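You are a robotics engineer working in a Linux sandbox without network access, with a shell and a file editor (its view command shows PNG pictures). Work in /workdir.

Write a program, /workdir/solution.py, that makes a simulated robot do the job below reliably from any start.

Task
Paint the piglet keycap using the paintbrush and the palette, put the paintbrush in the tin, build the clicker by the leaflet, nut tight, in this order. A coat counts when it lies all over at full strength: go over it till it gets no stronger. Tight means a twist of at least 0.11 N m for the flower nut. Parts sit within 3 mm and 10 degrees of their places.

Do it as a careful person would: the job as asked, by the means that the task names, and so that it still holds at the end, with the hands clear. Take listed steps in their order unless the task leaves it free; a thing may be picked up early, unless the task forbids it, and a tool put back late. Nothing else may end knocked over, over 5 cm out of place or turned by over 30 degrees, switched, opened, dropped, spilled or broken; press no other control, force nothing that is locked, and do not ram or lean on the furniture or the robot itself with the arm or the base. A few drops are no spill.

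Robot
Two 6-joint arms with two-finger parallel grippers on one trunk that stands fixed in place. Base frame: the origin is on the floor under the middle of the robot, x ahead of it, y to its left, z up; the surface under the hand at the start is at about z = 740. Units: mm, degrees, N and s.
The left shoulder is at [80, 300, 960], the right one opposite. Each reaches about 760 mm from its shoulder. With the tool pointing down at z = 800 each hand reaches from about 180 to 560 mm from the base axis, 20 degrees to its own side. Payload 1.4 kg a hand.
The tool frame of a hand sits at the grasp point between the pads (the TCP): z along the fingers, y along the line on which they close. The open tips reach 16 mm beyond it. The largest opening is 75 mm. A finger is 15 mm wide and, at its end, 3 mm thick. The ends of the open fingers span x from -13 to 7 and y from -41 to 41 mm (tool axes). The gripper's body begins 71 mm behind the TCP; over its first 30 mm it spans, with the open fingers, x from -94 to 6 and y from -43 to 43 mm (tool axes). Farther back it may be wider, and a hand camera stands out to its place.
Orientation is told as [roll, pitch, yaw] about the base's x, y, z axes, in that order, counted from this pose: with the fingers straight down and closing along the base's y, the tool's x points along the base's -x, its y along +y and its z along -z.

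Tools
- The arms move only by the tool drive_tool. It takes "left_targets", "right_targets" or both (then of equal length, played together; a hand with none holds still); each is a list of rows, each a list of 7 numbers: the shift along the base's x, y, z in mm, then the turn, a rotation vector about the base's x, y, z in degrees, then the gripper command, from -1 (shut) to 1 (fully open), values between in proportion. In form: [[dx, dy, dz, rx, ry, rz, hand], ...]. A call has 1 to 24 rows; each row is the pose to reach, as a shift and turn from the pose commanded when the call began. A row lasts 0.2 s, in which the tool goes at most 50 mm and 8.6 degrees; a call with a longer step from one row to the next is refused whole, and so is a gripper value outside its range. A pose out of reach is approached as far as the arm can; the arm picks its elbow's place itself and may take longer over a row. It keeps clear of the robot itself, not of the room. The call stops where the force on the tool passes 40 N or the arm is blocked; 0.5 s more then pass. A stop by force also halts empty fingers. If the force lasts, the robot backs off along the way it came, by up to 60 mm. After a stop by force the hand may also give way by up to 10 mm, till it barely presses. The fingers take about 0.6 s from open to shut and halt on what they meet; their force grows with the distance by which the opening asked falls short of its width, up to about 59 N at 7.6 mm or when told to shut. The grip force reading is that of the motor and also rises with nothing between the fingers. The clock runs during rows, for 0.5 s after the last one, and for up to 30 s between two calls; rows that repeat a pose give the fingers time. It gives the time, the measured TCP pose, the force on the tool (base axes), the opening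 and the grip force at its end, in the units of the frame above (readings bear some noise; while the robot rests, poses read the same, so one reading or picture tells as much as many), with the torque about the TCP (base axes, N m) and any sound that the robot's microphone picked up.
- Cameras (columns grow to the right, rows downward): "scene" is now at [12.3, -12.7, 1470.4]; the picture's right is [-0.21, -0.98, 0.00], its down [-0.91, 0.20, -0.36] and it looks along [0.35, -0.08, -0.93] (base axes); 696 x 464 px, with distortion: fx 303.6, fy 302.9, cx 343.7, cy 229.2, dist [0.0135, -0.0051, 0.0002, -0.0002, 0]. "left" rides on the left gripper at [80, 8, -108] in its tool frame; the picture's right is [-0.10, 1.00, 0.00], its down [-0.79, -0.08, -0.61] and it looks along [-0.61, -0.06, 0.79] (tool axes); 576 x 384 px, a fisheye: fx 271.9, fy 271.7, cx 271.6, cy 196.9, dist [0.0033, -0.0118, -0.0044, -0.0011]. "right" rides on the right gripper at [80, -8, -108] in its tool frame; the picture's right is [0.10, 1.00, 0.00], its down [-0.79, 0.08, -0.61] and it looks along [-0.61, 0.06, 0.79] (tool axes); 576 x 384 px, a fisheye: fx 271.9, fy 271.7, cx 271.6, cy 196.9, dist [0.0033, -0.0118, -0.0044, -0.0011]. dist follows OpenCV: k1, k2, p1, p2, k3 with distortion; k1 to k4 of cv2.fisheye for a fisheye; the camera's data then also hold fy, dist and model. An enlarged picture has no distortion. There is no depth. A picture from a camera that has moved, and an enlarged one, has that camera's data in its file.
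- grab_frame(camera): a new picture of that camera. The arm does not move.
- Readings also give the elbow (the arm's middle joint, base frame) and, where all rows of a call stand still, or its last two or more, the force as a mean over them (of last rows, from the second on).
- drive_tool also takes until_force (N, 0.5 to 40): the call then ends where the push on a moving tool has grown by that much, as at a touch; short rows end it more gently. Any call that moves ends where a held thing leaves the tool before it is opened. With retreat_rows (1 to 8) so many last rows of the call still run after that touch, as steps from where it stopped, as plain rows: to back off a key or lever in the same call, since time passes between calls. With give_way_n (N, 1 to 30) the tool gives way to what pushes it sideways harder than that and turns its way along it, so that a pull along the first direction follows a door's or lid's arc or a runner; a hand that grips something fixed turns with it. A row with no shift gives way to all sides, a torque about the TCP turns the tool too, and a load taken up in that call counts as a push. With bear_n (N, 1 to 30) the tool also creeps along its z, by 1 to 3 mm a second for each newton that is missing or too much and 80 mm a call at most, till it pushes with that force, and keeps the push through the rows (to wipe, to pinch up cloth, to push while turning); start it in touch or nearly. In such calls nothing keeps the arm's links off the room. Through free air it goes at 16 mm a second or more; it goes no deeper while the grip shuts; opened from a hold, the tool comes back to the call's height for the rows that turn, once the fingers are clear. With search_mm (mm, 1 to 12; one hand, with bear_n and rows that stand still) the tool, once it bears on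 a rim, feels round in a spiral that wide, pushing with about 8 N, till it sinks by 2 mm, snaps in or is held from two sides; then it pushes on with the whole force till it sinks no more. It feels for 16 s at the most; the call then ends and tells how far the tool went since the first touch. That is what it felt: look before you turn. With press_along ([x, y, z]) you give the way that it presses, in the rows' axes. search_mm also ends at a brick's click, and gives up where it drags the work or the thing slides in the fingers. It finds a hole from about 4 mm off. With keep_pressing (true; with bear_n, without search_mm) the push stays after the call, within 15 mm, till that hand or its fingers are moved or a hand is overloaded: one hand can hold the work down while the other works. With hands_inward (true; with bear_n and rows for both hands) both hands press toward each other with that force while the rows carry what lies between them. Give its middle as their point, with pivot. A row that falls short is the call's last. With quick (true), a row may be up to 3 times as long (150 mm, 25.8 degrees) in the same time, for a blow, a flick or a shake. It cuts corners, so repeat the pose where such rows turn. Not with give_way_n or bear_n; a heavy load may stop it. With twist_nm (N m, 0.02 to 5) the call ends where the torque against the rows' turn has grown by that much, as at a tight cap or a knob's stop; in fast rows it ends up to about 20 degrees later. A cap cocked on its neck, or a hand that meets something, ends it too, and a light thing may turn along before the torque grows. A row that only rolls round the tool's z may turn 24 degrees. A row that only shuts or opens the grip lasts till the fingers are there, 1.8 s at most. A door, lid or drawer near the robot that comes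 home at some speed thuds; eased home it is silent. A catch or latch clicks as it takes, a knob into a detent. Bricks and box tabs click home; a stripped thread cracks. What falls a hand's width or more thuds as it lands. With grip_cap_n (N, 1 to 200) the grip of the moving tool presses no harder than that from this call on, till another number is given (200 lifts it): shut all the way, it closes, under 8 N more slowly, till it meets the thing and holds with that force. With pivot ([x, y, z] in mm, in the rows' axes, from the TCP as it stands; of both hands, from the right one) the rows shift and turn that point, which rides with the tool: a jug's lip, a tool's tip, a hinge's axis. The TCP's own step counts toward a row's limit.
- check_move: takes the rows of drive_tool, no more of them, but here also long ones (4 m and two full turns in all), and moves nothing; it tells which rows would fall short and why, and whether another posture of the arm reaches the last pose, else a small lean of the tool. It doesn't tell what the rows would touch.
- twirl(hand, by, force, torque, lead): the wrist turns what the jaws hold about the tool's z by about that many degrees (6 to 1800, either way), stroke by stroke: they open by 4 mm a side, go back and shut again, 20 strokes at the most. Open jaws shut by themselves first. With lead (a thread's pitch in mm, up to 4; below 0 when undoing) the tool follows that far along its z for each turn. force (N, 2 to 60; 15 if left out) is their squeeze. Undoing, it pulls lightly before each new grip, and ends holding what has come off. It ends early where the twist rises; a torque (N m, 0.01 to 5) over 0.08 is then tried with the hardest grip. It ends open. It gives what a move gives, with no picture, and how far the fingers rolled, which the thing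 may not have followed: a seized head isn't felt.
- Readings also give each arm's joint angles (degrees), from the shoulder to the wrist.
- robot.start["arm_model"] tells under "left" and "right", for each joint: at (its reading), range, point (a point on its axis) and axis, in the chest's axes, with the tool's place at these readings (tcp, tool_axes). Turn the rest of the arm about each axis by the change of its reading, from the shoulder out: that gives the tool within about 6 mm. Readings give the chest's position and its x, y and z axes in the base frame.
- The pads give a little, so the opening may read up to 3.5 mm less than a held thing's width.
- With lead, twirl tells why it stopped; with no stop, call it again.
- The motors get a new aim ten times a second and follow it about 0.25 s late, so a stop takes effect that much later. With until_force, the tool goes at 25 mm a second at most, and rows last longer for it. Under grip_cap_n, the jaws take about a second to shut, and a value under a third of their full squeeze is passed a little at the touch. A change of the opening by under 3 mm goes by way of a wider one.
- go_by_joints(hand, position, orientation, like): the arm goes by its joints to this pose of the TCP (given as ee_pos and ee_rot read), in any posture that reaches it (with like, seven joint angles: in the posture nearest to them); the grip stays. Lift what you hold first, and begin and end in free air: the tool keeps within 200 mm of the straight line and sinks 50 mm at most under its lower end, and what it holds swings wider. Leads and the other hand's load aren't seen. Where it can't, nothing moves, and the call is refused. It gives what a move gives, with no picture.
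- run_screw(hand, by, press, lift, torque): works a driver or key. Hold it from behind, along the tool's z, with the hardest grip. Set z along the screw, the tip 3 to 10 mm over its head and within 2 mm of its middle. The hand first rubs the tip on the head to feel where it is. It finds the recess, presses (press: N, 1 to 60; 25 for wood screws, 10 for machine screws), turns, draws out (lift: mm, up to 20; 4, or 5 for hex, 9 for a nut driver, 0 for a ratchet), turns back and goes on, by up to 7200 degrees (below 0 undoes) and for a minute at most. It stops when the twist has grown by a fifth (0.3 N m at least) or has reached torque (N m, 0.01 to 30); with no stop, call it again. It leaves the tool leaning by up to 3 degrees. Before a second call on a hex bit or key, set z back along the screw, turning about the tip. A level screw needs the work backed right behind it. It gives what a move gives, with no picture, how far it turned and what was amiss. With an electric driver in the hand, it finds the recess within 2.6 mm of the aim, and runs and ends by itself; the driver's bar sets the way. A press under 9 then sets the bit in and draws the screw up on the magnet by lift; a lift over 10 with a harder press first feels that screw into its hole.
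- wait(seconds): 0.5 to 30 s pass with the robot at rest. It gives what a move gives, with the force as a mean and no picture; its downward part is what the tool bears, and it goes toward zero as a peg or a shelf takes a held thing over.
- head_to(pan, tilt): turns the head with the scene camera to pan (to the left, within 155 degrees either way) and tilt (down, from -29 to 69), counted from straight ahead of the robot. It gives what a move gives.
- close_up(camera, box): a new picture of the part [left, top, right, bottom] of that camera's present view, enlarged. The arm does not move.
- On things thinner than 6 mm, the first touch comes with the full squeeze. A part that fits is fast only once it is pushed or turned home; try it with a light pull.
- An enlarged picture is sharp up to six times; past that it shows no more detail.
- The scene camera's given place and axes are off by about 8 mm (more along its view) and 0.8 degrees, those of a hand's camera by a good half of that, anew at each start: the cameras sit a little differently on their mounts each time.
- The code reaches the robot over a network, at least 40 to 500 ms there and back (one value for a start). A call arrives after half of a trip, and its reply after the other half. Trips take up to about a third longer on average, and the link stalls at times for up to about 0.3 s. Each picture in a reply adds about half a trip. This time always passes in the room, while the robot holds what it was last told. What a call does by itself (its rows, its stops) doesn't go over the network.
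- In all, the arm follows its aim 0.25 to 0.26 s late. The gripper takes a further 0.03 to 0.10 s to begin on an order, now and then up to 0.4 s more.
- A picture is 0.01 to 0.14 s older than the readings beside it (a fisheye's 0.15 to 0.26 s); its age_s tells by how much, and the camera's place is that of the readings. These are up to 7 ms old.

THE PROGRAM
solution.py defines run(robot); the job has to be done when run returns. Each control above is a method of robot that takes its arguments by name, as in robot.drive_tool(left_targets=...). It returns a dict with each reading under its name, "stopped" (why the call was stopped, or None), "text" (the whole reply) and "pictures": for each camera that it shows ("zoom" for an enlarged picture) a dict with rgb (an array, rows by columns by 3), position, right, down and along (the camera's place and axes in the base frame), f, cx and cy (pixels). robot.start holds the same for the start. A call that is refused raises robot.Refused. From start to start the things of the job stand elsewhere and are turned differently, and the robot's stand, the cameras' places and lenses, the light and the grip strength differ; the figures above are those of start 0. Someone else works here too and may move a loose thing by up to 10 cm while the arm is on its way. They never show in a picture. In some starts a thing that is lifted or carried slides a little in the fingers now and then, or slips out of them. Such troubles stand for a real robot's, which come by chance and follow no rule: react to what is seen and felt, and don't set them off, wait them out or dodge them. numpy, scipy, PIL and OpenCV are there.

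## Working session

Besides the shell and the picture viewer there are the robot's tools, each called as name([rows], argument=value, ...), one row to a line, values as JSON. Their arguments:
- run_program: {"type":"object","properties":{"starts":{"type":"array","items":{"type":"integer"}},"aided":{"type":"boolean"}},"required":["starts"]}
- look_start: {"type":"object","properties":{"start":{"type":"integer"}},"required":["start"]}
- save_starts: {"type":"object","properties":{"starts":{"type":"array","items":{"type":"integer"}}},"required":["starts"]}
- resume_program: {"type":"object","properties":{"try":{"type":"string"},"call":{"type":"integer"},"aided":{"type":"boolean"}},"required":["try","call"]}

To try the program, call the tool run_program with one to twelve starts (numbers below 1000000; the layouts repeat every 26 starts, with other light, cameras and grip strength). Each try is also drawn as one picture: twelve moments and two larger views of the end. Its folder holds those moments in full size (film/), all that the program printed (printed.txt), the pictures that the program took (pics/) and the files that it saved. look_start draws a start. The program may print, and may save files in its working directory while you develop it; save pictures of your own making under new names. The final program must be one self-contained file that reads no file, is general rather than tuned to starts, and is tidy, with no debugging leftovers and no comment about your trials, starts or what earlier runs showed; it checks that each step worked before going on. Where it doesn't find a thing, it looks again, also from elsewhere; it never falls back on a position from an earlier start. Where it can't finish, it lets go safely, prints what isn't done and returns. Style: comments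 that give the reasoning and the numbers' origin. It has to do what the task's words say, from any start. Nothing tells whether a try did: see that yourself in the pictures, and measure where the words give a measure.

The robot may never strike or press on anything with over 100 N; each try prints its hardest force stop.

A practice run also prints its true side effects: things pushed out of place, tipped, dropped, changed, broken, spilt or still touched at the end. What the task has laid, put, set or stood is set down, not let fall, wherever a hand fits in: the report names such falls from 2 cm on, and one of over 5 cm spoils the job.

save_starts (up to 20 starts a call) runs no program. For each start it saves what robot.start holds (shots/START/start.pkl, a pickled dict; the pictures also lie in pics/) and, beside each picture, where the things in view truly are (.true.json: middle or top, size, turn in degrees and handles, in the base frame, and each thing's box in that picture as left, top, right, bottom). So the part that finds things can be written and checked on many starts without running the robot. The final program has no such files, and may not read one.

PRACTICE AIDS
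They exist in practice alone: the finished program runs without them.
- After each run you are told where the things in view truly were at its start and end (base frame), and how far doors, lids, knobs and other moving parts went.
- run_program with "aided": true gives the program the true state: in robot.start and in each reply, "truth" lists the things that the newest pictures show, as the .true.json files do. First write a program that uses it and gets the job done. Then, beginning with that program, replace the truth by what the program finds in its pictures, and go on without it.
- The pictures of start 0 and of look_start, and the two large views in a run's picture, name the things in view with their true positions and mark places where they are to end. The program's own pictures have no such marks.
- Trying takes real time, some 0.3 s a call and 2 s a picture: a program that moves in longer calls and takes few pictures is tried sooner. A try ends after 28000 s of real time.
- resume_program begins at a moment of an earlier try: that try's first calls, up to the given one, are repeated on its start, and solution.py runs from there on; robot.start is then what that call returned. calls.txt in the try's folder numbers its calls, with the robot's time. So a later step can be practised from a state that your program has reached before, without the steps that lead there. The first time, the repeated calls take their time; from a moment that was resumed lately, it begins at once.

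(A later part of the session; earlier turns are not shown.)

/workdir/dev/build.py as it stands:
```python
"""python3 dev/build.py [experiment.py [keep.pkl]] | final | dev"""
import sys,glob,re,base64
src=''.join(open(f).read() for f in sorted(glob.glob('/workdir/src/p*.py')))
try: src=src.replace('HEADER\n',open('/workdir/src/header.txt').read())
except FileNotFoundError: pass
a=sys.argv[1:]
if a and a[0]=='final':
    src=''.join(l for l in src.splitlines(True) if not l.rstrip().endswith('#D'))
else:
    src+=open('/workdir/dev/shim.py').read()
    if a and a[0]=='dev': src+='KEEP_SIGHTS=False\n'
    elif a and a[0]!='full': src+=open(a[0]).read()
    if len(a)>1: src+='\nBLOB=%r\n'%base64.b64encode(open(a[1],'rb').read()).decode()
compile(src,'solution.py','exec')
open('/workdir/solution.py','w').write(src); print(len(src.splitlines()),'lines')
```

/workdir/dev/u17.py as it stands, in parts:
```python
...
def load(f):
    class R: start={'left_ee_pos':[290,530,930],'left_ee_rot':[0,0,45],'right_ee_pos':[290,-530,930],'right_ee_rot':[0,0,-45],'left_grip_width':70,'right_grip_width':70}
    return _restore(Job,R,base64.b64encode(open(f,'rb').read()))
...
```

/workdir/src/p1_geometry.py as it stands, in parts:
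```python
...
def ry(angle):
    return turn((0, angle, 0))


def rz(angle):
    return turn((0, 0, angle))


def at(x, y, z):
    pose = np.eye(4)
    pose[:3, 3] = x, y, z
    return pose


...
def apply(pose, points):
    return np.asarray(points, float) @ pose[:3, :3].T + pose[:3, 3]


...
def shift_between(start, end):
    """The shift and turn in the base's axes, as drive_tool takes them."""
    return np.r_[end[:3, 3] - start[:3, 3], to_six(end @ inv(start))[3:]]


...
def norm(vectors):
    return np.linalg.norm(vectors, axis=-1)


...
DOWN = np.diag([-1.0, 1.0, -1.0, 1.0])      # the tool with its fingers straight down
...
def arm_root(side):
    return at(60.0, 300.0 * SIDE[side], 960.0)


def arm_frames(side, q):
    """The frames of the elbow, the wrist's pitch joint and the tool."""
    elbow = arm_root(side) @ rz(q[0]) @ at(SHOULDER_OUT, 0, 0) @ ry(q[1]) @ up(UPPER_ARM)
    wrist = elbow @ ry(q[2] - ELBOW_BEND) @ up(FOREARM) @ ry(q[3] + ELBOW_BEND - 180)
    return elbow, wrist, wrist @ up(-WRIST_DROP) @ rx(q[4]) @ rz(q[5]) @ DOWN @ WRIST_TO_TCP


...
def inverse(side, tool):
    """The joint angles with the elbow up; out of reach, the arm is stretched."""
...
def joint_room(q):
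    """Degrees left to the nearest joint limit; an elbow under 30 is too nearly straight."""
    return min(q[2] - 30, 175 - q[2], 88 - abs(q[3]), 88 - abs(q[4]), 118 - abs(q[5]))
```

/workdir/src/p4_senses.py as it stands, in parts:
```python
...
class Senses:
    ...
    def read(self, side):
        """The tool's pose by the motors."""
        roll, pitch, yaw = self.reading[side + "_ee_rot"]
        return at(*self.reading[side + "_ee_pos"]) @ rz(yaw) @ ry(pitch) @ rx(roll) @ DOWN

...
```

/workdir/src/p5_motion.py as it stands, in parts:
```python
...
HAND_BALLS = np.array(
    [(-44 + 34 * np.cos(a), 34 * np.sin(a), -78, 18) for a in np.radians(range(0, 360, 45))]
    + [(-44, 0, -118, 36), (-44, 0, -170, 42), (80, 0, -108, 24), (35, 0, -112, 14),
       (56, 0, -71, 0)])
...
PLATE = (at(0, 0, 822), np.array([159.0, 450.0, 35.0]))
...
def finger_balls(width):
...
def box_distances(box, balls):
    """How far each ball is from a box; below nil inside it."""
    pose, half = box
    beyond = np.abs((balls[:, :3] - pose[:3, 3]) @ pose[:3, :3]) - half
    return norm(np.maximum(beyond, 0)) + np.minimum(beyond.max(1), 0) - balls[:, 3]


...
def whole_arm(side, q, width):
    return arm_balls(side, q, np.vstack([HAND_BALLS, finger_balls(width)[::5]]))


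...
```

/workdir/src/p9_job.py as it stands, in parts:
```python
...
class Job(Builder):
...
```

```bash
cd /workdir; cat dev/u28.py | head -30; cat > dev/u30.py <<'EOF'
import pickle,re,sys,glob,numpy as np
exec(''.join(open(f).read() for f in sorted(glob.glob('/workdir/src/p*.py'))))
np.set_printoptions(precision=1,suppress=True,linewidth=200)
o=pickle.load(open('/workdir/runs/055_start0/probe.pkl','rb'))
rows=[]
for x,y,z,yaw,lean,d,t in o:
    bad='body' in t
    s=float(re.findall(r'short by ([\d.]+) mm',t)[-1]) if bad else 0
    T=at(x+s,y,z)@rz(yaw)@ry(lean)@DOWN; q=inverse('left',T)
    balls=whole_arm('left',q,75); dd=box_distances(PLATE,balls)
    rows.append((bad,x,y,z,yaw,lean,d,s,dd.min(),dd.argmin(),balls[dd.argmin()],apply(T,(80,0,-108)),apply(T,(-44,0,-170))))
for r in sorted(rows,key=lambda r:-r[8]):
    if r[0] and (r[8]>12 or r[8]<-5): print('bad',np.array(r[1:10]),r[10],r[11],r[12])
for r in sorted(rows,key=lambda r:-r[8]):
    if not r[0] and r[8]<-5: print('ok',np.array(r[1:10]),r[10])
EOF
python3 dev/u30.py
```

```text
from dry import *
import dry as D
class Dry2(Dry):
    def add_part(s,name): s.notes.append(f"{name[:3]}{s.grasps[BUILDER].lean:.0f}"); Dry.add_part(s,name)
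    def log(s,*a,**k):
        if a[0]=='relay' and a[1]!='piglet': s.notes.append(f'R-{a[1][:3]}')
        if a[0]=='site': s.notes.append(f'site {a[1]:.0f}>{a[2]:.0f} {None if a[3] is None else a[3][[0,1,5]].round()}')
D.Dry=Dry2
if __name__=='__main__':
    from multiprocessing import Pool
    def one(n): D.dry(n)
    with Pool(2) as p: p.map(one,[int(a) for a in sys.argv[1:]] or range(26),1)
bad [203.  332.9 897.    3.5 -15.   46.6  40.   81.4  21. ] [236.5 372.1 888.1   2.1] [138.  326.5 980.6] [ 241.5  332.8 1072.6]
bad [177.7 321.8 868.1  28.4 -15.    0.1  69.   60.7  27. ] [209.3 355.5 906.5   9.9] [154.2 271.7 951.7] [ 245.4  321.1 1043.7]
bad [163.4 327.9 845.9   2.  -15.   -3.2  86.   46.6  18. ] [177.  325.4 899.9   0. ] [144.2 324.3 929.5] [ 247.9  327.8 1021.4]
bad [198.9 253.7 899.1  12.6 -42.   43.2  21.   44.9  16. ] [ 91.4 225.  925.9  24. ] [ 91.4 225.  925.9] [ 140.8  236.1 1054.9]
bad [169.3 253.3 881.1   2.2   0.    9.9  40.   43.5  21. ] [201.5 292.6 873.6   2.1] [129.4 250.3 989.1] [ 253.3  255.  1051.1]
bad [182.6 243.2 867.2 -29.4 -30.    4.3  65.   39.7  16. ] [140.2 303.8 920.7  24. ] [140.2 303.8 920.7] [ 206.7  266.2 1036.4]
bad [206.9 412.1 888.7  36.1 -15.   29.1  11.   37.5  21. ] [191.3 441.7 879.9   2.1] [132.9 350.1 972.3] [ 216.7  411.2 1064.3]
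bad [ 194.   278.5  804.3 -129.3    0.   -24.7   75.    36.5   11. ] [207.3 241.  882.3  18. ] [319.6 340.4 912.3] [241.1 244.4 974.3]
bad [203.8 371.6 889.   20.1 -42.   34.7  63.   34.7  16. ] [143.1 326.4 915.7  24. ] [143.1 326.4 915.7] [ 190.6  343.8 1044.8]
bad [ 195.3  -41.   770.1 -149.5  -30.    -8.5   43.    34.    11. ] [208.9 -30.4 871.7  18. ] [344.5  21.7 823.7] [278.7 -17.2 939.3]
bad [183.3 314.9 821.1  22.4   0.   -4.3  43.   33.9  27. ] [202.5 356.3 862.6   9.9] [152.4 284.4 929.1] [267.  331.6 991.1]
bad [ 216.    71.3  854.1 -120.4   30.    -4.    55.    33.8   11. ] [200.8  -1.  887.6  18. ] [278.8  84.5 987.6] [208.8 -34.9 979.3]
bad [ 207.6  -36.4  831.  -135.    15.   -13.1   69.    32.9   11. ] [198.9 -80.1 888.7  18. ] [311.5  -1.5 956. ] [215.5 -97.5 983.8]
bad [ 207.2  293.4  793.7 -120.     0.   -20.3   56.    31.7   28. ] [202.1 285.7 848.2  11.5] [303.2 362.7 901.7] [241.2 255.3 963.7]
bad [ 207.2  114.2  780.3 -120.1    0.   -24.3   56.    31.3   11. ] [208.3  67.4 858.3  18. ] [303.4 183.4 888.3] [241.1  76.1 950.3]
bad [ 176.2   78.3  872.1 -121.1   42.     0.    97.    31.    11. ] [199.5   2.7 884.6  18. ] [ 266.6   67.3 1005.9] [197.5 -47.1 969. ]
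bad [ 236.8  -32.7  764.9 -141.9    0.    -8.5   39.    30.5   11. ] [207.5 -55.8 842.9  18. ] [338.8  16.7 872.9] [241.2 -59.9 934.9]
bad [ 166.3   75.2  864.1 -116.5   42.    -8.   104.    30.1   11. ] [202.9  -6.  876.6  18. ] [264.6  63.8 997.9] [204.9 -55.8 961. ]
bad [ 219.1   84.6  774.9 -146.8    0.   -22.1   57.    29.    11. ] [206.   67.6 852.9  18. ] [343.1 128.4 882.9] [239.3  60.6 944.9]
bad [ 203.1  316.   864.9 -125.9   42.    -7.2   78.    29.    11. ] [201.3 246.9 877.3  18. ] [273.6 305.6 998.7] [195.2 197.4 961.8]
bad [ 257.6  227.5  847.1 -145.5   30.     3.5   36.    28.6   11. ] [199.2 191.8 880.6  18. ] [306.1 236.1 980.6] [192.1 157.8 972.3]
bad [ 217.2  155.8  799.5 -127.1   15.   -22.6   59.    28.2   11. ] [205.2 101.8 857.2  18. ] [305.9 195.2 924.5] [224.   86.9 952.3]
bad [ 199.8  249.4  863.9 -120.7   42.    -8.2   74.    27.9   11. ] [200.6 173.3 876.3  18. ] [267.2 238.4 997.6] [199.  123.5 960.8]
bad [ 242.   383.3  855.3 -119.7   42.    -2.5   33.    27.4   11. ] [203.2 306.  867.8  18. ] [268.6 372.1 989.1] [202.4 256.1 952.2]
bad [161.  377.1 895.6  71.3 -30.   26.9   9.   26.9  21. ] [131.9 388.2 886.    2.1] [130.5 260.3 949.2] [ 155.   332.7 1064.9]
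bad [167.3 373.7 894.   40.3   0.   21.4  28.   25.8  19. ] [173.9 406.7 879.9   1.5] [ 134.3  322.  1002. ] [ 228.9  402.2 1064. ]
bad [ 230.   211.2  780.5 -109.5    0.     0.9   24.    24.9   28. ] [195.3 192.4 835.   11.5] [280.7 286.6 888.5] [239.3 169.7 950.5]
bad [ 215.8  -32.7  752.2 -110.5  -15.    -8.3   33.    24.7   28. ] [195.2 -36.1 814.5  11.5] [285.6  65.9 835.8] [249.3 -31.3 927.8]
bad [199.4 225.1 875.7 -22.4 -42.   21.4  54.   21.4  16. ] [131.7 275.3 902.4  24. ] [131.7 275.3 902.4] [ 178.5  256.  1031.5]
bad [223.5 418.4 771.2 -46.7 -42.    3.3  18.   21.3  13. ] [198.3 429.1 842.5  18. ] [151.1 514.3 797.9] [185.9 477.4 927. ]
bad [ 215.7  233.6  833.9 -140.5   15.    -4.5   43.    21.1   11. ] [177.1 197.5 891.6  18. ] [296.7 264.9 958.9] [191.9 178.6 986.7]
bad [ 259.7  149.   841.2 -145.9   42.   -15.9   36.    20.1   11. ] [197.1 111.4 853.7  18. ] [285.1 141.8 975. ] [174.4  67.  938.1]
bad [ 219.6    4.5  784.6 -165.5    0.   -12.4   52.    19.6   10. ] [196.1 -15.1 862.6  18. ] [349.1  24.5 892.6] [229.   -6.5 954.6]
bad [181.1 210.5 892.  -44.5   0.   19.4   5.   19.4  20. ] [154.2 187.1 877.9   1.5] [ 129.1  266.6 1000. ] [ 217.4  179.7 1062. ]
bad [ 215.7   48.7  823.1 -140.6    0.    -1.9   24.    17.8   28. ] [179.8  62.9 877.6  11.5] [301.5  99.6 931.1] [205.7  20.8 993.1]
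bad [195.8 343.1 810.8 105.9   0.  -24.2  46.   17.6  25. ] [184.1 381.8 840.3   7.4] [263.8 266.2 918.8] [229.7 385.4 980.8]
bad [ 217.8   60.7  827.4 -154.6    0.     4.5   13.    17.5   24. ] [181.4  84.2 844.9   4.9] [303.1  95.  935.4] [191.1  41.9 997.4]
bad [198.6 449.5 775.6 -36.8 -42.  -15.3  40.   17.4  13. ] [194.3 452.7 846.9  18. ] [133.2 528.5 802.3] [173.7 498.2 931.4]
bad [171.8 272.2 880.9   9.4  15.   10.2   9.   17.4  19. ] [175.6 310.8 866.    1.5] [ 132.1  264.1 1005.9] [ 266.1  286.3 1033.7]
bad [203.5 377.8 860.  111.4  42.  -18.   47.   17.2  29. ] [175.7 430.5 882.1  13. ] [245.9 389.8 993.7] [197.2 514.2 956.9]
bad [204.6 339.2 859.7  91.2  42.   -8.   25.   17.   25. ] [183.4 397.4 846.1   7.4] [229.3 352.  993.5] [226.4 485.6 956.6]
bad [202.1 400.5 766.2 -77.1   0.   -9.5  26.   16.5  26. ] [182.9 396.6 795.7   7.4] [210.2 478.5 874.2] [237.9 357.6 936.2]
bad [237.1 239.  869.3 -22.5 -42.   15.1  12.   15.1  16. ] [127.4 289.3 896.1  24. ] [127.4 289.3 896.1] [ 174.2  270.  1025.1]
bad [207.7 361.6 795.1 102.8   0.  -14.2  37.   14.8  29. ] [186.2 391.2 862.6  13. ] [262.5 283.6 903.1] [235.  404.5 965.1]
bad [192.5 156.1 868.9 -29.1 -42.   14.6  37.   14.6  16. ] [114.4 220.1 895.6  24. ] [114.4 220.1 895.6] [ 158.7  195.5 1024.7]
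bad [ 249.1  295.2  764.9 -116.7   30.     6.    11.    14.5   15. ] [204.7 185.2 890.1  42. ] [267.  308.8 898.4] [204.7 185.2 890.1]
bad [222.2 227.1 841.8  -5.4 -30.   14.3  18.   14.3  16. ] [117.4 238.8 895.3  24. ] [117.4 238.8 895.3] [ 193.5  231.6 1011. ]
bad [202.  222.  769.5 -97.1 -15.  -19.8  34.   14.2  28. ] [184.7 206.4 831.8  11.5] [249.1 326.4 853.1] [236.2 223.5 945.1]
bad [ 255.4  313.3  795.  -113.6   42.     9.5    6.    14.1   15. ] [202.9 179.1 891.9  42. ] [256.3 301.6 928.8] [202.9 179.1 891.9]
bad [ 200.3  104.6  815.3 -139.8  -15.   -13.1   27.    13.9   24. ] [177.8 118.3 841.2   4.9] [307.7 172.6 898.9] [228.5 105.6 990.9]
bad [196.4  31.6 787.3 -57.2   0.  -11.1  25.   13.9  26. ] [180.3  12.6 816.8   7.4] [178.1  98.8 895.3] [245.3  -5.4 957.3]
bad [199.6 271.2 748.  -68.9   0.  -12.2  26.   13.8  16. ] [196.8 345.8 856.   24. ] [196.8 345.8 856. ] [241.4 230.1 918. ]
bad [ 200.1  269.6  822.5 -117.9    0.   -17.5   35.    13.7   28. ] [174.4 259.5 877.   11.5] [272.5 340.3 930.5] [214.5 230.7 992.5]
bad [194.5 436.4 806.6 -61.3   0.  -14.3  28.   13.7  26. ] [180.1 420.4 836.1   7.4] [184.1 506.6 914.6] [243.7 397.8 976.6]
bad [205.3 244.7 841.2 -28.6 -30.    2.2  28.   13.7  16. ] [125.1 303.8 894.7  24. ] [125.1 303.8 894.7] [ 192.1  267.2 1010.4]
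bad [179.1 168.8 881.2  87.2  42.    3.3  40.   13.6  25. ] [177.1 230.  867.7   7.4] [ 219.7  181.6 1015. ] [226.2 315.1 978.1]
bad [ 188.1  -12.6  856.9 -146.6  -30.     1.    13.    13.6   22. ] [175.2  18.5 858.9   2.7] [304.   55.2 910.4] [ 240.2   13.2 1026.1]
bad [ 162.   169.   851.2 -133.1  -15.   -22.5   46.    13.6   22. ] [175.3 192.9 852.    2.7] [279.9 245.9 934.8] [ 209.   170.1 1026.8]
bad [198.6 -41.3 807.3 -71.8   0.  -12.5  26.   13.5  26. ] [179.9 -49.4 836.8   7.4] [199.6  34.7 915.3] [238.3 -83.1 977.3]
bad [240.2 368.6 781.7  60.3 -30.   -3.9  17.   13.1  16. ] [196.1 261.5 835.3  24. ] [196.1 261.5 835.3] [233.9 327.9 950.9]
bad [186.2 169.4 825.2  90.4  15.  -24.4  41.   13.1  27. ] [179.8 173.7 866.9   9.9] [227.6 120.1 950.2] [226.6 255.9 978. ]
bad [255.5 149.3 756.2  49.9 -30.   -6.9  20.   13.1  16. ] [196.1  55.  809.7  24. ] [196.1  55.  809.7] [245.3 113.4 925.4]
bad [201.9  17.4 804.9 -78.2  15.   -8.2  21.   12.8  26. ] [179.2   6.7 835.1   7.4] [212.8  65.7 930. ] [240.5 -67.3 957.8]
bad [207.7 -36.5 814.3 -68.4 -15.   -5.5  18.   12.5  26. ] [178.9 -40.2 841.1   7.4] [187.   61.4 897.9] [225.2 -35.1 989.9]
bad [210.1 430.3 776.8  81.8 -30.  -11.6  24.   12.4  29. ] [184.4 440.  856.2  13. ] [216.6 308.3 830.4] [227.4 383.9 946.1]
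bad [211.9  38.4 806.8 -97.7   0.   -7.2  24.   12.3  28. ] [182.4   8.  861.3  11.5] [246.6 117.7 914.8] [230.1  -5.2 976.8]
bad [198.8 334.8 797.3 -84.6  15.  -15.8  28.   12.2  28. ] [182.7 280.3 840.3  11.5] [222.2 383.9 922.3] [234.9 248.6 950.1]
bad [198.1 441.1 797.4 100.9  42.   -6.6   9.   -5.1  27. ] [156.2 454.9 832.5   9.9] [204.7 453.7 931.2] [179.5 584.9 894.3]
bad [162.3 150.4 750.7  31.3  42.   -8.7   6.   -5.4  27. ] [163.4 202.9 785.8   9.9] [179.2 157.  884.5] [293.4 226.4 847.6]
bad [164.9 393.1 800.4  21.9   0.  -25.   21.   -6.5  27. ] [162.4 434.7 841.9   9.9] [111.7 363.3 908.4] [226.8 409.5 970.4]
bad [219.3 339.4 788.6  -6.8 -15.  -11.6  11.   -8.8  16. ] [125.8 351.8 872.2  24. ] [125.8 351.8 872.2] [228.8 339.6 964.1]
bad [190.5 -43.1 752.9 -19.1   0.  -21.4  58.   -9.5  16. ] [172.9 -17.  860.9  24. ] [172.9 -17.  860.9] [290.1 -57.5 922.9]
bad [ 248.1  348.5  763.4 -115.2   42.   -15.1    5.   -10.1   15. ] [190.7 216.  860.3  42. ] [247.6 336.9 897.2] [190.7 216.  860.3]
bad [183.5 186.5 817.3  24.6 -30.  -16.8  34.  -10.2  16. ] [105.4 135.2 870.8  24. ] [105.4 135.2 870.8] [174.8 167.  986.5]
bad [214.1 -34.5 753.  -42.4   0.  -20.   17.  -10.3  16. ] [172.1  19.5 861.   24. ] [172.1  19.5 861. ] [263.6 -64.2 923. ]
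bad [231.9 152.4 777.7 -52.6 -15.  -14.    3.  -11.3  16. ] [171.  236.  861.3  24. ] [171.  236.  861.3] [234.  153.6 953.3]
bad [194.1  94.7 761.7  40.5   0.  -11.3  15.  -11.3  16. ] [148.3  42.7 869.7  24. ] [148.3  42.7 869.7] [242.6 123.3 931.7]
bad [179.  140.4 771.1 -24.3   0.  -14.9  17.  -14.   18. ] [145.  163.5 842.1   0. ] [123.1 173.4 879.1] [236.1 122.3 941.1]
bad [207.9  50.3 782.7 -31.8 -15.  -14.6   8.  -14.6  16. ] [126.5 105.8 866.4  24. ] [126.5 105.8 866.4] [214.6  51.1 958.3]
bad [175.  211.7 756.5  44.3   0.  -24.1  37.  -16.5  16. ] [154.7 155.9 864.5  24. ] [154.7 155.9 864.5] [243.5 242.4 926.5]
bad [169.8   2.8 767.4  -3.1   0.  -18.6   5.  -18.6  18. ] [118.8   5.8 838.4   0. ] [ 94.9   7.1 875.4] [218.7   0.5 937.4]
bad [217.2 362.5 774.9 -52.1 -15.  -22.5  11.  -19.2  16. ] [163.6 445.5 858.5  24. ] [163.6 445.5 858.5] [227.3 363.7 950.5]
bad [ 166.6  291.9  852.4 -130.9   42.   -19.7    4.   -19.7   24. ] [114.  291.3 842.2   4.9] [162.2 282.2 986.2] [ 74.7 181.1 949.3]
ok [231.8 131.7 767.6 -22.    0.   -5.4   0.   -5.4  16. ] [157.6 161.7 875.6  24. ]
ok [169.8 378.8 815.4   0.3   0.   -5.6   0.   -5.6  27. ] [163.3 426.2 856.9   9.9]
ok [241.9 333.6 767.   -1.5   0.   -5.8   0.   -5.8  16. ] [161.9 335.7 875.   24. ]
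ok [218.6 131.6 847.5   0.7 -42.   -6.8   0.   -6.8  16. ] [ 86.9 130.1 874.2  24. ]
ok [223.2 319.9 846.3 -50.6 -42.   -7.9   0.   -7.9  16. ] [139.7 421.7 873.1  24. ]
ok [219.9 229.9 845.4  36.  -42.   -8.9   0.   -8.9  16. ] [113.4 152.5 872.1  24. ]
ok [217.3 100.5 817.9  -1.5 -30.   -9.5   0.   -9.5  16. ] [ 94.1 103.7 871.5  24. ]
ok [244.  189.6 758.6 -12.9   0.  -12.    0.  -12.   16. ] [166.1 207.5 866.6  24. ]
ok [215.5 245.  758.  -42.1   0.  -15.    0.  -15.   16. ] [156.1 298.6 866.   24. ]
ok [198.  164.8 761.4   9.9   0.  -16.1   0.  -16.1  18. ] [142.9 155.1 832.4   0. ]
ok [174.5 137.2 751.4 -15.   15.  -19.    0.  -19.   18. ] [140.  146.4 834.4   0. ]
ok [168.9 352.7 752.1  12.1  15.  -21.8   0.  -21.8  18. ] [133.9 345.3 835.2   0. ]
```

```bash
cd /workdir; cat > dev/u30.py <<'EOF'
import pickle,re,sys,glob,numpy as np
exec(''.join(open(f).read() for f in sorted(glob.glob('/workdir/src/p*.py'))))
np.set_printoptions(precision=0,suppress=True,linewidth=200)
o=pickle.load(open('/workdir/runs/055_start0/probe.pkl','rb'))
for x,y,z,yaw,lean,d,t in sorted(o,key=lambda r:-r[5]):
    bad='body' in t
    if not bad or d<3: continue
    s=float(re.findall(r'short by ([\d.]+) mm',t)[-1]) if bad else 0
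    T=at(x,y,z)@rz(yaw)@ry(lean)@DOWN; q=inverse('left',T)
    balls=whole_arm('left',q,75); dd=box_distances(PLATE,balls)
    print(np.array([x,y,z,yaw,lean,d,s]),dd.argmin(),balls[dd.argmin()],'cam',apply(T,(80,0,-108)),'q',q)
EOF
python3 dev/u30.py; sed -n 1,60p src/p2*
```

```text
[203. 333. 897.   3. -15.  47.  40.] 21 [196. 372. 888.   2.] cam [ 98. 326. 981.] q [ 13. -32. 146.  52.  -2.  -9.]
[199. 254. 899.  13. -42.  43.  21.] 21 [191. 292. 889.   2.] cam [ 70. 225. 926.] q [-45. -55. 157.  52.  35.  50.]
[204. 372. 889.  20. -42.  35.  63.] 16 [ 80. 326. 916.  24.] cam [ 80. 326. 916.] q [ 33. -64. 163.  40.  -8.  -9.]
[207. 412. 889.  36. -15.  29.  11.] 21 [180. 442. 880.   2.] cam [122. 350. 972.] q [ 37. -21. 142.  44.  -0.  -1.]
[161. 377. 896.  71. -30.  27.   9.] 21 [123. 388. 886.   2.] cam [122. 260. 949.] q [ 22. -51. 154.  57.  22.  45.]
[199. 225. 876. -22. -42.  21.  54.] 16 [ 78. 275. 902.  24.] cam [ 78. 275. 902.] q [-34. -66. 166.  38.   8.   9.]
[167. 374. 894.  40.   0.  21.  28.] 19 [146. 407. 880.   2.] cam [ 106.  322. 1002.] q [ 36. -19. 140.  59.  -0.   4.]
[181. 211. 892. -45.   0.  19.   5.] 20 [149. 187. 878.   2.] cam [ 124.  267. 1000.] q [-38. -14. 137.  57.  -0.  -6.]
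[237. 239. 869. -22. -42.  15.  12.] 16 [115. 289. 896.  24.] cam [115. 289. 896.] q [-17. -52. 166.  24.  -4.  -4.]
[193. 156. 869. -29. -42.  15.  37.] 16 [ 77. 220. 896.  24.] cam [ 77. 220. 896.] q [-59. -44. 164.  23.  19.  23.]
[222. 227. 842.  -5. -30.  14.  18.] 16 [ 99. 239. 895.  24.] cam [ 99. 239. 895.] q [-30. -34. 162.  24.  12.  22.]
[167. 347. 884. 108.   0.  12.  16.] 19 [129. 340. 870.   2.] cam [192. 271. 992.] q [ 44. -31. 149.  62.  -0.  64.]
[172. 272. 881.   9.  15.  10.   9.] 19 [167. 311. 866.   2.] cam [ 123.  264. 1006.] q [ -4.  -6. 138.  62.  -3.  13.]
[169. 253. 881.   2.   0.  10.  40.] 20 [164. 214. 867.   2.] cam [ 89. 250. 989.] q [-16. -22. 145.  57.  -0.  19.]
[ 255.  313.  795. -114.   42.   10.    6.] 15 [197. 179. 892.  42.] cam [250. 302. 929.] q [-41.  24. 153.  18.  40. -68.]
[202. -25. 851. -48. -30.   9.   5.] 26 [155. -40. 873.   7.] cam [119.  67. 904.] q [-69.  10. 127.  15.  10.  18.]
[225. 139. 766.  81.   0.   8.   3.] 27 [177. 141. 807.  10.] cam [212.  60. 874.] q [-34.  12. 150.  19.  -0. 115.]
[243. 455. 818.  67. -42.   7.   3.] 16 [190. 334. 845.  24.] cam [190. 334. 845.] q [ 29. -13. 164.  -7.  24.  30.]
[ 249.  295.  765. -117.   30.    6.   11.] 15 [194. 185. 890.  42.] cam [256. 309. 898.] q [-40.  22. 156.   9.  29. -75.]
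[238. 426. 770.  67. -30.   6.   5.] 16 [189. 313. 824.  24.] cam [189. 313. 824.] q [ 28.   2. 163.  -9.  18.  35.]
[ 218.   61.  827. -155.    0.    4.   13.] 24 [168.  84. 845.   5.] cam [290.  95. 935.] q [-65.  13. 127.  40.  -0. -89.]
[183. 243. 867. -29. -30.   4.  65.] 20 [165. 208. 852.   2.] cam [ 75. 304. 921.] q [-23. -56. 162.  44.  -3.  -6.]
[173.  65. 875.  30. -15.   4.  14.] 19 [161. 103. 862.   2.] cam [ 82.  12. 958.] q [-64.   3. 125.  53.  15.  95.]
[202. 186. 814.  51.  42.   4.   5.] 21 [165. 204. 813.   2.] cam [210. 196. 948.] q [ -1.  28. 136.  45. -32.  43.]
[206.  -8. 779. -56.  15.   4.   6.] 26 [170. -35. 809.   7.] cam [178.  32. 904.] q [-63.  51.  82.  61.  -2.   7.]
[189. 165. 872.  52. -15.   4.   9.] 19 [164. 196. 860.   2.] cam [125.  82. 956.] q [-46. -14. 140.  56.  15.  99.]
[ 258.  227.  847. -146.   30.    4.   36.] 10 [170. 167. 876.  18.] cam [270. 236. 981.] q [-55.  -6. 155.  31.  30. -90.]
[199. 112. 859. -69. -42.   3.   8.] 20 [164.  94. 845.   2.] cam [152. 236. 886.] q [-46. -29. 162.   8. -15. -18.]
[223. 418. 771. -47. -42.   3.  18.] 13 [180. 429. 843.  18.] cam [133. 514. 798.] q [  58.   16.  147.   30.  -40. -109.]
[179. 169. 881.  87.  42.   3.  40.] 25 [137. 230. 868.   7.] cam [ 180.  182. 1015.] q [  6. -17. 161.  43. -41.  79.]

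# ---------------------------------------------------------------------------------------------
# The things as the cameras see them. Each has its frame at the middle of its underside, x along
# its length. All sizes are measured on the parts in enlarged pictures.
# ---------------------------------------------------------------------------------------------

SECTION_POINTS = 12


class Shape:
    """A thing's outline as short edge pieces.

    A piece has a direction and a cross-section; the point of the section that stands out
    farthest as seen from the camera lies on the outline. `contrast` is the mix of red, green and
    blue, or the lesser of two mixes, that is higher inside the outline than outside. Solids hide
    the pieces of lower layers.
    """

    def __init__(self):
        self.sections = np.zeros((0, SECTION_POINTS, 3))
        self.directions = np.zeros((0, 3))
        self.contrasts = np.zeros((0, 2, 3))
        self.layers = np.zeros(0)
        self.solids = []

    def add_pieces(self, sections, directions, contrast, layer):
        count = len(sections)
        pick = np.linspace(0, sections.shape[1] - 1, SECTION_POINTS).round().astype(int)
        self.sections = np.concatenate([self.sections, sections[:, pick]])
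        self.directions = np.vstack([self.directions, np.broadcast_to(directions, (count, 3))])
        self.contrasts = np.vstack([self.contrasts, np.broadcast_to(contrast, (count, 2, 3))])
        self.layers = np.r_[self.layers, np.full(count, layer)]

    def add_slab(self, outline, low, high, contrast, layer=0, top=0.0, foot=0.0, walls=False):
        """An outline drawn up from low to high, with its top and foot edges rounded."""
        along = unit(np.roll(outline, -1, 0) - np.roll(outline, 1, 0))
        inward = np.cross((0, 0, 1), along)
        arc = np.linspace(0, np.pi / 2, SECTION_POINTS // 2)
        inset = np.r_[foot * (1 - np.cos(arc)), top * (1 - np.cos(arc))]
        height = np.r_[low + foot * (1 - np.sin(arc)), high - top * (1 - np.sin(arc))]
        sections = outline[:, None] + inward[:, None] * inset[:, None]
        sections[..., 2] = height
        self.add_pieces(sections, along, contrast, layer)
        self.solids.append((sections[:, [0, 5, 6, 9, 11]].reshape(-1, 3), layer))
        if walls:
            # Tall, narrow parts show mostly their upright edges.
            heading = np.radians(np.arange(15, 360, 30))
            outermost = outline[(outline[:, :2] @ [np.cos(heading), np.sin(heading)]).argmax(0)]
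            rings = np.array([outermost + (0, 0, z) for z in np.arange(low + 1, high - top, 1.5)])
            for way in (1, -1):
                self.add_pieces(rings, (0, 0, way), contrast, layer)
        return self

    def add_rim(self, outline, height, contrast, layer=0):
        """A flat outline that hides nothing: a hole's mouth or a patch of colour."""
        along = unit(np.roll(outline, -1, 0) - np.roll(outline, 1, 0))
        self.add_pieces(outline[:, None] + (0, 0, height), along, contrast, layer)
        return self

    def add_dome(self, middle, a, b, angle, height, contrast):
```

```bash
cd /workdir; cat > dev/x30.py <<'EOF'

def experiment(robot):
    job=Job(robot); side='left'
    rng=np.random.default_rng(2); out=[]
    start=job.read(side)
    n=0
    while n<1800:
        y=rng.uniform(-50,500); z=rng.uniform(745,940) if n%2 else rng.uniform(745,800); yaw=rng.uniform(-180,140); lean=rng.choice([0,0,-15,15,30,-30,42,-42])
        x=rng.uniform(150,340)
        R=rz(yaw)@ry(lean)@DOWN
        a=at(x+110,y,z)@R; b=at(x,y,z)@R
        if min(joint_room(inverse(side,a)),joint_room(inverse(side,b)))<3: continue
        q=inverse(side,b); balls=whole_arm(side,q,75)
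        d=box_distances(PLATE,np.delete(balls,18,0)).min()
        elbow=arm_frames(side,q)[0][:3,3]; sh=apply(arm_root(side)@rz(q[0]),(20,0,0))
        line=np.vstack([np.linspace(sh,elbow,8)[:6],np.linspace((60,300,870),(60,300,960),4)])
        e=(norm(balls[5:,None,:3]-line)-balls[5:,3:]).min()
        if d<-15 or (d>22 and e>100) or e<25: continue
        n+=1
        r=robot._r.check_move(left_targets=[[*map(float,shift_between(start,t)),1.0] for t in (a,b)])
        out.append((x,y,z,yaw,lean,d,r['text']))
    pickle.dump(out,open('probe.pkl','wb'))
EOF
python3 dev/build.py dev/x30.py
```

```text
2380 lines
```

run_program(starts=[0], aided=true)

```text
start 0: the program ran to its end; ended at 524 s after 1800 calls; force stops 0; side effects: none; picture: runs/056_start0/film.png
truly, at the start (base frame, mm): paintbrush middle [310.0, -308.0, 762.0], turned 2.0 degrees; piglet keycap middle [246.0, 120.0, 747.0], turned -40.0 degrees; palette middle [400.0, -224.0, 745.0], turned -104.0 degrees; tin top [229.0, -242.0, 744.0], turned -94.0 degrees; clicker base middle [275.0, -48.0, 759.0], turned -4.0 degrees; clicker cover middle [512.0, 285.0, 744.0], turned 163.0 degrees; flower nut middle [244.0, 279.0, 747.0], turned 67.0 degrees; hen keycap middle [354.0, 281.0, 747.0], turned 106.0 degrees; cow keycap middle [388.0, 50.0, 747.0], turned -85.0 degrees; panda keycap middle [209.0, 194.0, 747.0], turned -91.0 degrees; brush rest middle [311.0, -313.0, 752.0], turned -88.0 degrees; tin middle [229.0, -242.0, 749.0], turned -94.0 degrees; fourth switch stem middle [311.0, -50.0, 774.0], slid to -0.0 (shut 0.0, open 3.0); third switch stem middle [273.0, -48.0, 774.0], slid to -0.0 (shut 0.0, open 3.0); leaflet middle [582.0, -49.0, 873.0],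 turned -90.0 degrees; second switch stem middle [235.0, -45.0, 774.0], slid to -0.0 (shut 0.0, open 3.0)
truly, at the end (base frame, mm): paintbrush middle [310.0, -308.0, 762.0], turned 2.0 degrees; piglet keycap middle [246.0, 120.0, 747.0], turned -40.0 degrees; palette middle [400.0, -224.0, 745.0], turned -104.0 degrees; tin top [229.0, -242.0, 744.0], turned -94.0 degrees; clicker base middle [275.0, -48.0, 759.0], turned -4.0 degrees; clicker cover middle [512.0, 285.0, 744.0], turned 163.0 degrees; flower nut middle [244.0, 279.0, 747.0], turned 67.0 degrees; hen keycap middle [354.0, 281.0, 747.0], turned 106.0 degrees; cow keycap middle [388.0, 50.0, 747.0], turned -85.0 degrees; panda keycap middle [209.0, 194.0, 747.0], turned -91.0 degrees; brush rest middle [311.0, -313.0, 752.0], turned -88.0 degrees; tin middle [229.0, -242.0, 749.0], turned -94.0 degrees; fourth switch stem middle [311.0, -50.0, 774.0], slid to -0.0 (shut 0.0, open 3.0); third switch stem middle [273.0, -48.0, 774.0], slid to -0.0 (shut 0.0, open 3.0); leaflet middle [582.0, -49.0, 873.0], turned -90.0 degrees; second switch stem middle [235.0, -45.0, 774.0], slid to -0.0 (shut 0.0, open 3.0)
truly, parts that move: fourth switch stem slides from 0 (shut) to 3 (open) mm: -0 at the start, -0 to -0 on the way, -0 at the end; third switch stem slides from 0 (shut) to 3 (open) mm: -0 at the start, -0 to -0 on the way, -0 at the end; second switch stem slides from 0 (shut) to 3 (open) mm: -0 at the start, -0 to -0 on the way, -0 at the end
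```

```bash
cd /workdir; grep -n "FINGER\|GRIPPER_BODY" src/p2* | head; cat > dev/u31.py <<'EOF'
import pickle,re,sys,glob,numpy as np
exec(''.join(open(f).read() for f in sorted(glob.glob('/workdir/src/p*.py'))))
from scipy.optimize import minimize
np.set_printoptions(precision=1,suppress=True,linewidth=200)
o=pickle.load(open('/workdir/runs/055_start0/probe.pkl','rb'))+pickle.load(open('/workdir/runs/056_start0/probe.pkl','rb'))
o=[r for r in o if 'body' in r[-1] or 'every row' in r[-1]]
bad=np.array(['body' in r[-1] for r in o]); print(len(o),bad.sum())
Ts=np.array([at(*r[:3])@rz(r[3])@ry(r[4])@DOWN for r in o]); Q=np.array([inverse('left',T) for T in Ts])
E=np.array([arm_frames('left',q)[0][:3,3] for q in Q]); S=np.array([apply(arm_root('left')@rz(q[0]),(20,0,0)) for q in Q])
F=finger_balls(75)[::5]
def seg(P,a,b):
    d=(b-a)[:,None]; t=np.clip(((P-a[:,None])*d).sum(-1)/(d*d).sum(-1),0,1); return norm(P-a[:,None]-t[...,None]*d)
names='px top bot body motor wrist camx camz camr fing ru rs zs stalk'.split()
p0=np.array([159,857,787,18,36,42,80,-108,24,0,40,50,960,14.])
def parts(p):
    px,top,bot,body,motor,wrist,camx,camz,camr,fing,ru,rs,zs,stalk=p
    H=np.vstack([HAND_BALLS[:-1],F]).copy(); H[:8,3]=body; H[8,3]=motor; H[9,3]=wrist; H[10]=camx,0,camz,camr; H[11,3]=stalk; H[12:,3]+=fing
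    P=np.einsum('nij,kj->nki',Ts[:,:3,:3],H[:,:3])+Ts[:,None,:3,3]
    b=np.abs(P-(0,0,(top+bot)/2))-(px,450,(top-bot)/2)
    d1=norm(np.maximum(b,0))+np.minimum(b.max(-1),0)-H[:,3]
    d2=seg(P,S,S+0.8*(E-S))-H[:,3]-ru
    d3=seg(P,np.tile([60,300,850.],(len(P),1)),np.tile([60,300,zs],(len(P),1)))-H[:,3]-rs
    return np.stack([d1,d2,d3],1)
def clear(p): return parts(p).min((1,2))
def loss(p): return np.logaddexp(0,np.where(bad,1,-1)*clear(p)/2).sum()+((p-p0)**2).sum()/400
for fixed in ([],):
    p=minimize(loss,p0,method='Powell',options=dict(xtol=.1,ftol=1e-4)).x
    print(dict(zip(names,p.round(1)))); c=clear(p); print(loss(p),((c<0)!=bad).sum())
    for lo in range(-20,30,5): m=(c>=lo)&(c<lo+5); print(lo,m.sum(),bad[m].sum())
    D=parts(p)
    for i in np.argsort(-c):
        if bad[i] and c[i]>5: print(np.array(o[i][:5]),c[i].round(),np.unravel_index(D[i].argmin(),D[i].shape),Q[i].round(),re.findall(r'short by ([\d.]+) mm',o[i][-1]))
EOF
python3 dev/u31.py
```

```text
296:FINGER = [(15.6, -5.0, 3.0), (-11.0, -27.0, 7.7), (-40.4, -72.0, 20.0), (-66.0, -90.0, 26.0)]
297:FINGER_FRONT = 6.3
298:GRIPPER_BODY = np.vstack([rounded(100, 86, 10, 15, -44) + (0, 0, z) for z in (-64, -101)])
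304:                      for x in (FINGER_FRONT, rear) for y in (0, thick)])
305:            for way in (1, -1) for sections in zip(FINGER, FINGER[1:])]
312:        inner = [(rear, way * width / 2, z) for z, rear, _ in FINGER[1::-1]]
313:        outer = [(FINGER_FRONT, way * (width / 2 + thick), z) for z, _, thick in FINGER[:3]]
314:        path = (inner + [(FINGER_FRONT, way * width / 2, FINGER[0][0])] + outer)[::-way]
2300 974
{'px': np.float64(179.2), 'top': np.float64(875.9), 'bot': np.float64(770.9), 'body': np.float64(16.2), 'motor': np.float64(25.6), 'wrist': np.float64(9.2), 'camx': np.float64(78.8), 'camz': np.float64(-125.4), 'camr': np.float64(2.4), 'fing': np.float64(-15.9), 'ru': np.float64(63.6), 'rs': np.float64(71.9), 'zs': np.float64(960.0), 'stalk': np.float64(-8.4)}
469.93439248090715 180
-20 154 154
-15 220 215
-10 224 204
-5 225 165
0 258 76
5 246 18
10 221 1
15 162 0
20 134 0
25 87 0
[ 160.2  194.7  901.  -152.7   42. ] 15.0 (np.int64(0), np.int64(4)) [-99.  -1. 145.  64.  33. -45.] ['46.0']
[213.9 430.8 845.  124.2  30. ] 7.0 (np.int64(0), np.int64(16)) [ 70.  15. 133.  50. -24.  51.] ['14.0']
[189.2  -8.8 850.6  15.2 -42. ] 7.0 (np.int64(0), np.int64(19)) [-81.  23. 111.  52.  42.  98.] ['3.0']
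[249.  231.1 853.6  -1.  -42. ] 7.0 (np.int64(2), np.int64(10)) [-31. -40. 166.  15.  20.  23.] ['11.0']
[207.8 366.  837.9  58.5 -15. ] 6.0 (np.int64(0), np.int64(20)) [ 24. -21. 154.  34.   8.  34.] ['5.0']
[178.5 492.4 808.8  -1.7 -15. ] 6.0 (np.int64(0), np.int64(19)) [ 58.   2. 144.  26. -13. -59.] ['8.0']
[192.  266.2 908.1  52.3 -42. ] 6.0 (np.int64(1), np.int64(1)) [-49. -28. 145.  73.  41. 105.] ['6.0']
[280.8   9.8 748.4  44.8 -30. ] 6.0 (np.int64(0), np.int64(10)) [-60.  42. 104.  42.  29. 106.] ['3.0']
[221.9 -49.3 790.6 -56.1 -15. ] 6.0 (np.int64(0), np.int64(7)) [-65.  32. 107.  25.   2.   9.] ['8.0']
[221.9 429.  754.3 -73.8   0. ] 6.0 (np.int64(0), np.int64(6)) [  26.   12.  154.   14.   -0. -100.] ['5.0']
[200.9 499.5 756.1 -67.2  42. ] 6.0 (np.int64(0), np.int64(21)) [ 19.  36. 149.  -2.  42. -85.] ['3.0']
[217.4 201.9 782.4 -56.1   0. ] 6.0 (np.int64(0), np.int64(19)) [-37.  11. 144.  25.  -0. -20.] ['3.0']
[219.  346.8 763.6 -78.3  30. ] 6.0 (np.int64(0), np.int64(6)) [-21.  27. 148.  22.  25. -53.] ['3.0']
[260.8 274.5 773.3 116.2  15. ] 6.0 (np.int64(0), np.int64(3)) [ 17.   7. 160.  11. -15.  99.] ['5.0']
[ 218.   -32.4  767.  -132.1  -42. ] 6.0 (np.int64(0), np.int64(5)) [-52.  33. 118.  19. -41. -76.] ['8.0']
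[201.6 -24.8 850.6 -48.  -30. ] 6.0 (np.int64(0), np.int64(19)) [-69.  10. 127.  15.  10.  18.] ['5.0']
[264.6  74.7 792.9  53.7 -30. ] 5.0 (np.int64(0), np.int64(10)) [-56.  27. 118.  47.  28. 112.] ['5.0']
[ 220.1  -18.9  753.4 -122.8  -42. ] 5.0 (np.int64(0), np.int64(5)) [-51.  32. 127.   5. -39. -66.] ['12.0']
[222.6 369.2 750.9 -63.2 -15. ] 5.0 (np.int64(0), np.int64(7)) [ 23.   9. 158.  13. -15. -86.] ['8.0']
```

```bash
cd /workdir; cat > dev/u32.py <<'EOF'
exec(open('/workdir/dev/u31.py').read().split("names='px")[0])
F=finger_balls(75)
names='px top bot body motor wrist camx camz camr fing ru rs bodyz bodyR camy'.split()
p0=np.array([159,857,787,18,36,42,80,-108,24,0,40,50,-78,34.,0])
def parts(p):
    px,top,bot,body,motor,wrist,camx,camz,camr,fing,ru,rs,bodyz,bodyR,camy=p
    H=np.vstack([HAND_BALLS[:-2],F]).copy(); H[:8,3]=body; H[8,3]=motor; H[9,3]=wrist; H[10]=camx,camy,camz,camr; H[11:,3]+=fing
    H[:8,2]=bodyz; H[:8,:2]=(H[:8,:2]-(-44,0))*bodyR/34+(-44,0)
    P=np.einsum('nij,kj->nki',Ts[:,:3,:3],H[:,:3])+Ts[:,None,:3,3]
    b=np.abs(P-(0,0,(top+bot)/2))-(px,450,(top-bot)/2)
    d1=norm(np.maximum(b,0))+np.minimum(b.max(-1),0)-H[:,3]
    d2=seg(P,S,S+0.8*(E-S))-H[:,3]-ru
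    d3=seg(P,np.tile([60,300,850.],(len(P),1)),np.tile([60,300,960],(len(P),1)))-H[:,3]-rs
    return np.stack([d1,d2,d3],1)
def clear(p): return parts(p).min((1,2))
free=np.array([n not in sys.argv[1:] for n in names])
def full(v): p=p0.copy(); p[free]=v; return p
def loss(v): p=full(v); return np.logaddexp(0,np.where(bad,1,-1)*clear(p)/2).sum()+((p-p0)**2).sum()/100
r=minimize(loss,p0[free],method='L-BFGS-B',options=dict(eps=.3)); p=full(r.x)
print({k:float(v) for k,v in zip(names,p.round(1))}); c=clear(p); print(r.fun,((c<0)!=bad).sum())
for lo in range(-15,20,5): m=(c>=lo)&(c<lo+5); print(lo,m.sum(),bad[m].sum())
D=parts(p)
for i in np.argsort(-np.abs(c)):
    if bad[i] and c[i]>6 or not bad[i] and c[i]<-6: print(bad[i],np.array(o[i][:5]),c[i].round(),*np.unravel_index(D[i].argmin(),D[i].shape),Q[i].round(),re.findall(r'short by ([\d.]+) mm',o[i][-1]))
EOF
python3 dev/u32.py fing
```

```text
2300 974
{'px': 159.0, 'top': 858.7, 'bot': 793.9, 'body': 16.8, 'motor': 35.7, 'wrist': 32.5, 'camx': 81.3, 'camz': -124.2, 'camr': 20.1, 'fing': 0.0, 'ru': 44.1, 'rs': 47.9, 'bodyz': -78.3, 'bodyR': 32.7, 'camy': 10.3}
383.28608507592276 138
-15 209 200
-10 206 196
-5 232 181
0 238 63
5 221 1
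10 204 0
15 178 1
False [186.8 460.2 747.4 101.6   0. ] -19.0 0 63 [ 60.  20. 144.  16.  -0.  42.] []
False [156.5 464.  765.6 103.4   0. ] -17.0 0 63 [ 67.  14. 146.  20.  -0.  36.] []
False [173.6 447.9 776.2  84.6   0. ] -17.0 0 63 [ 58.  12. 145.  23.  -0.  26.] []
True [ 160.2  194.7  901.  -152.7   42. ] 15.0 0 47 [-99.  -1. 145.  64.  33. -45.] ['46.0']
False [196.  413.  794.   46.8   0. ] -15.0 0 57 [ 41.   7. 145.  28.  -0.   6.] []
False [175.  429.6 799.9  69.2  15. ] -13.0 0 33 [ 55.  19. 133.  42.  -4.  13.] []
False [158.6 429.2 801.6  59.5   0. ] -13.0 0 57 [ 54.   2. 147.  30.  -0.   5.] []
False [156.9 447.1 759.3  79.2   0. ] -13.0 0 63 [ 61.  15. 148.  17.  -0.  18.] []
False [190.5 493.4 796.6 -13.9 -15. ] -12.0 0 64 [ 56.   6. 143.  25. -14. -69.] []
False [205.8 496.3 772.8  98.1 -30. ] -11.0 0 63 [ 45.   8. 154.  -0.  24.  49.] []
False [297.6 470.9 779.8  10.4 -30. ] -11.0 0 10 [ 40.  12. 147.  -5. -14. -26.] []
False [201.2 473.4 815.2 139.2  30. ] -10.0 0 51 [ 79.  22. 133.  41. -26.  57.] []
False [ 242.9   27.7  817.1 -155.     0. ] -10.0 0 48 [-64.  22. 117.  41.  -0. -91.] []
False [170.3 449.  800.4  79.7   0. ] -10.0 0 57 [ 58.   7. 143.  30.  -0.  21.] []
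True [219.3 339.4 788.6  -6.8 -15. ] 9.0 0 10 [ 14.  -9. 161.  14.  -5. -20.] ['11.0']
False [208.7 446.6 766.9 110.6  42. ] -8.0 0 51 [ 71.  47. 117.  51. -25.  32.] []
False [228.7 447.9 748.  131.3  42. ] -8.0 0 63 [ 74.  46. 127.  33. -34.  49.] []
False [209.4 492.  770.  -17.2 -30. ] -8.0 0 64 [ 63.  13. 146.  15. -29. -78.] []
False [194.2 283.1 785.6  27.1   0. ] -6.0 0 63 [  1.  -1. 156.  24.  -0.  26.] []
False [215.  475.3 757.3 -12.7 -30. ] -6.0 0 64 [ 59.  13. 152.   5. -28. -69.] []
False [167.4 398.1 751.7  11.3  15. ] -6.0 0 51 [ 31.  25. 143.  26.   5. -19.] []
```

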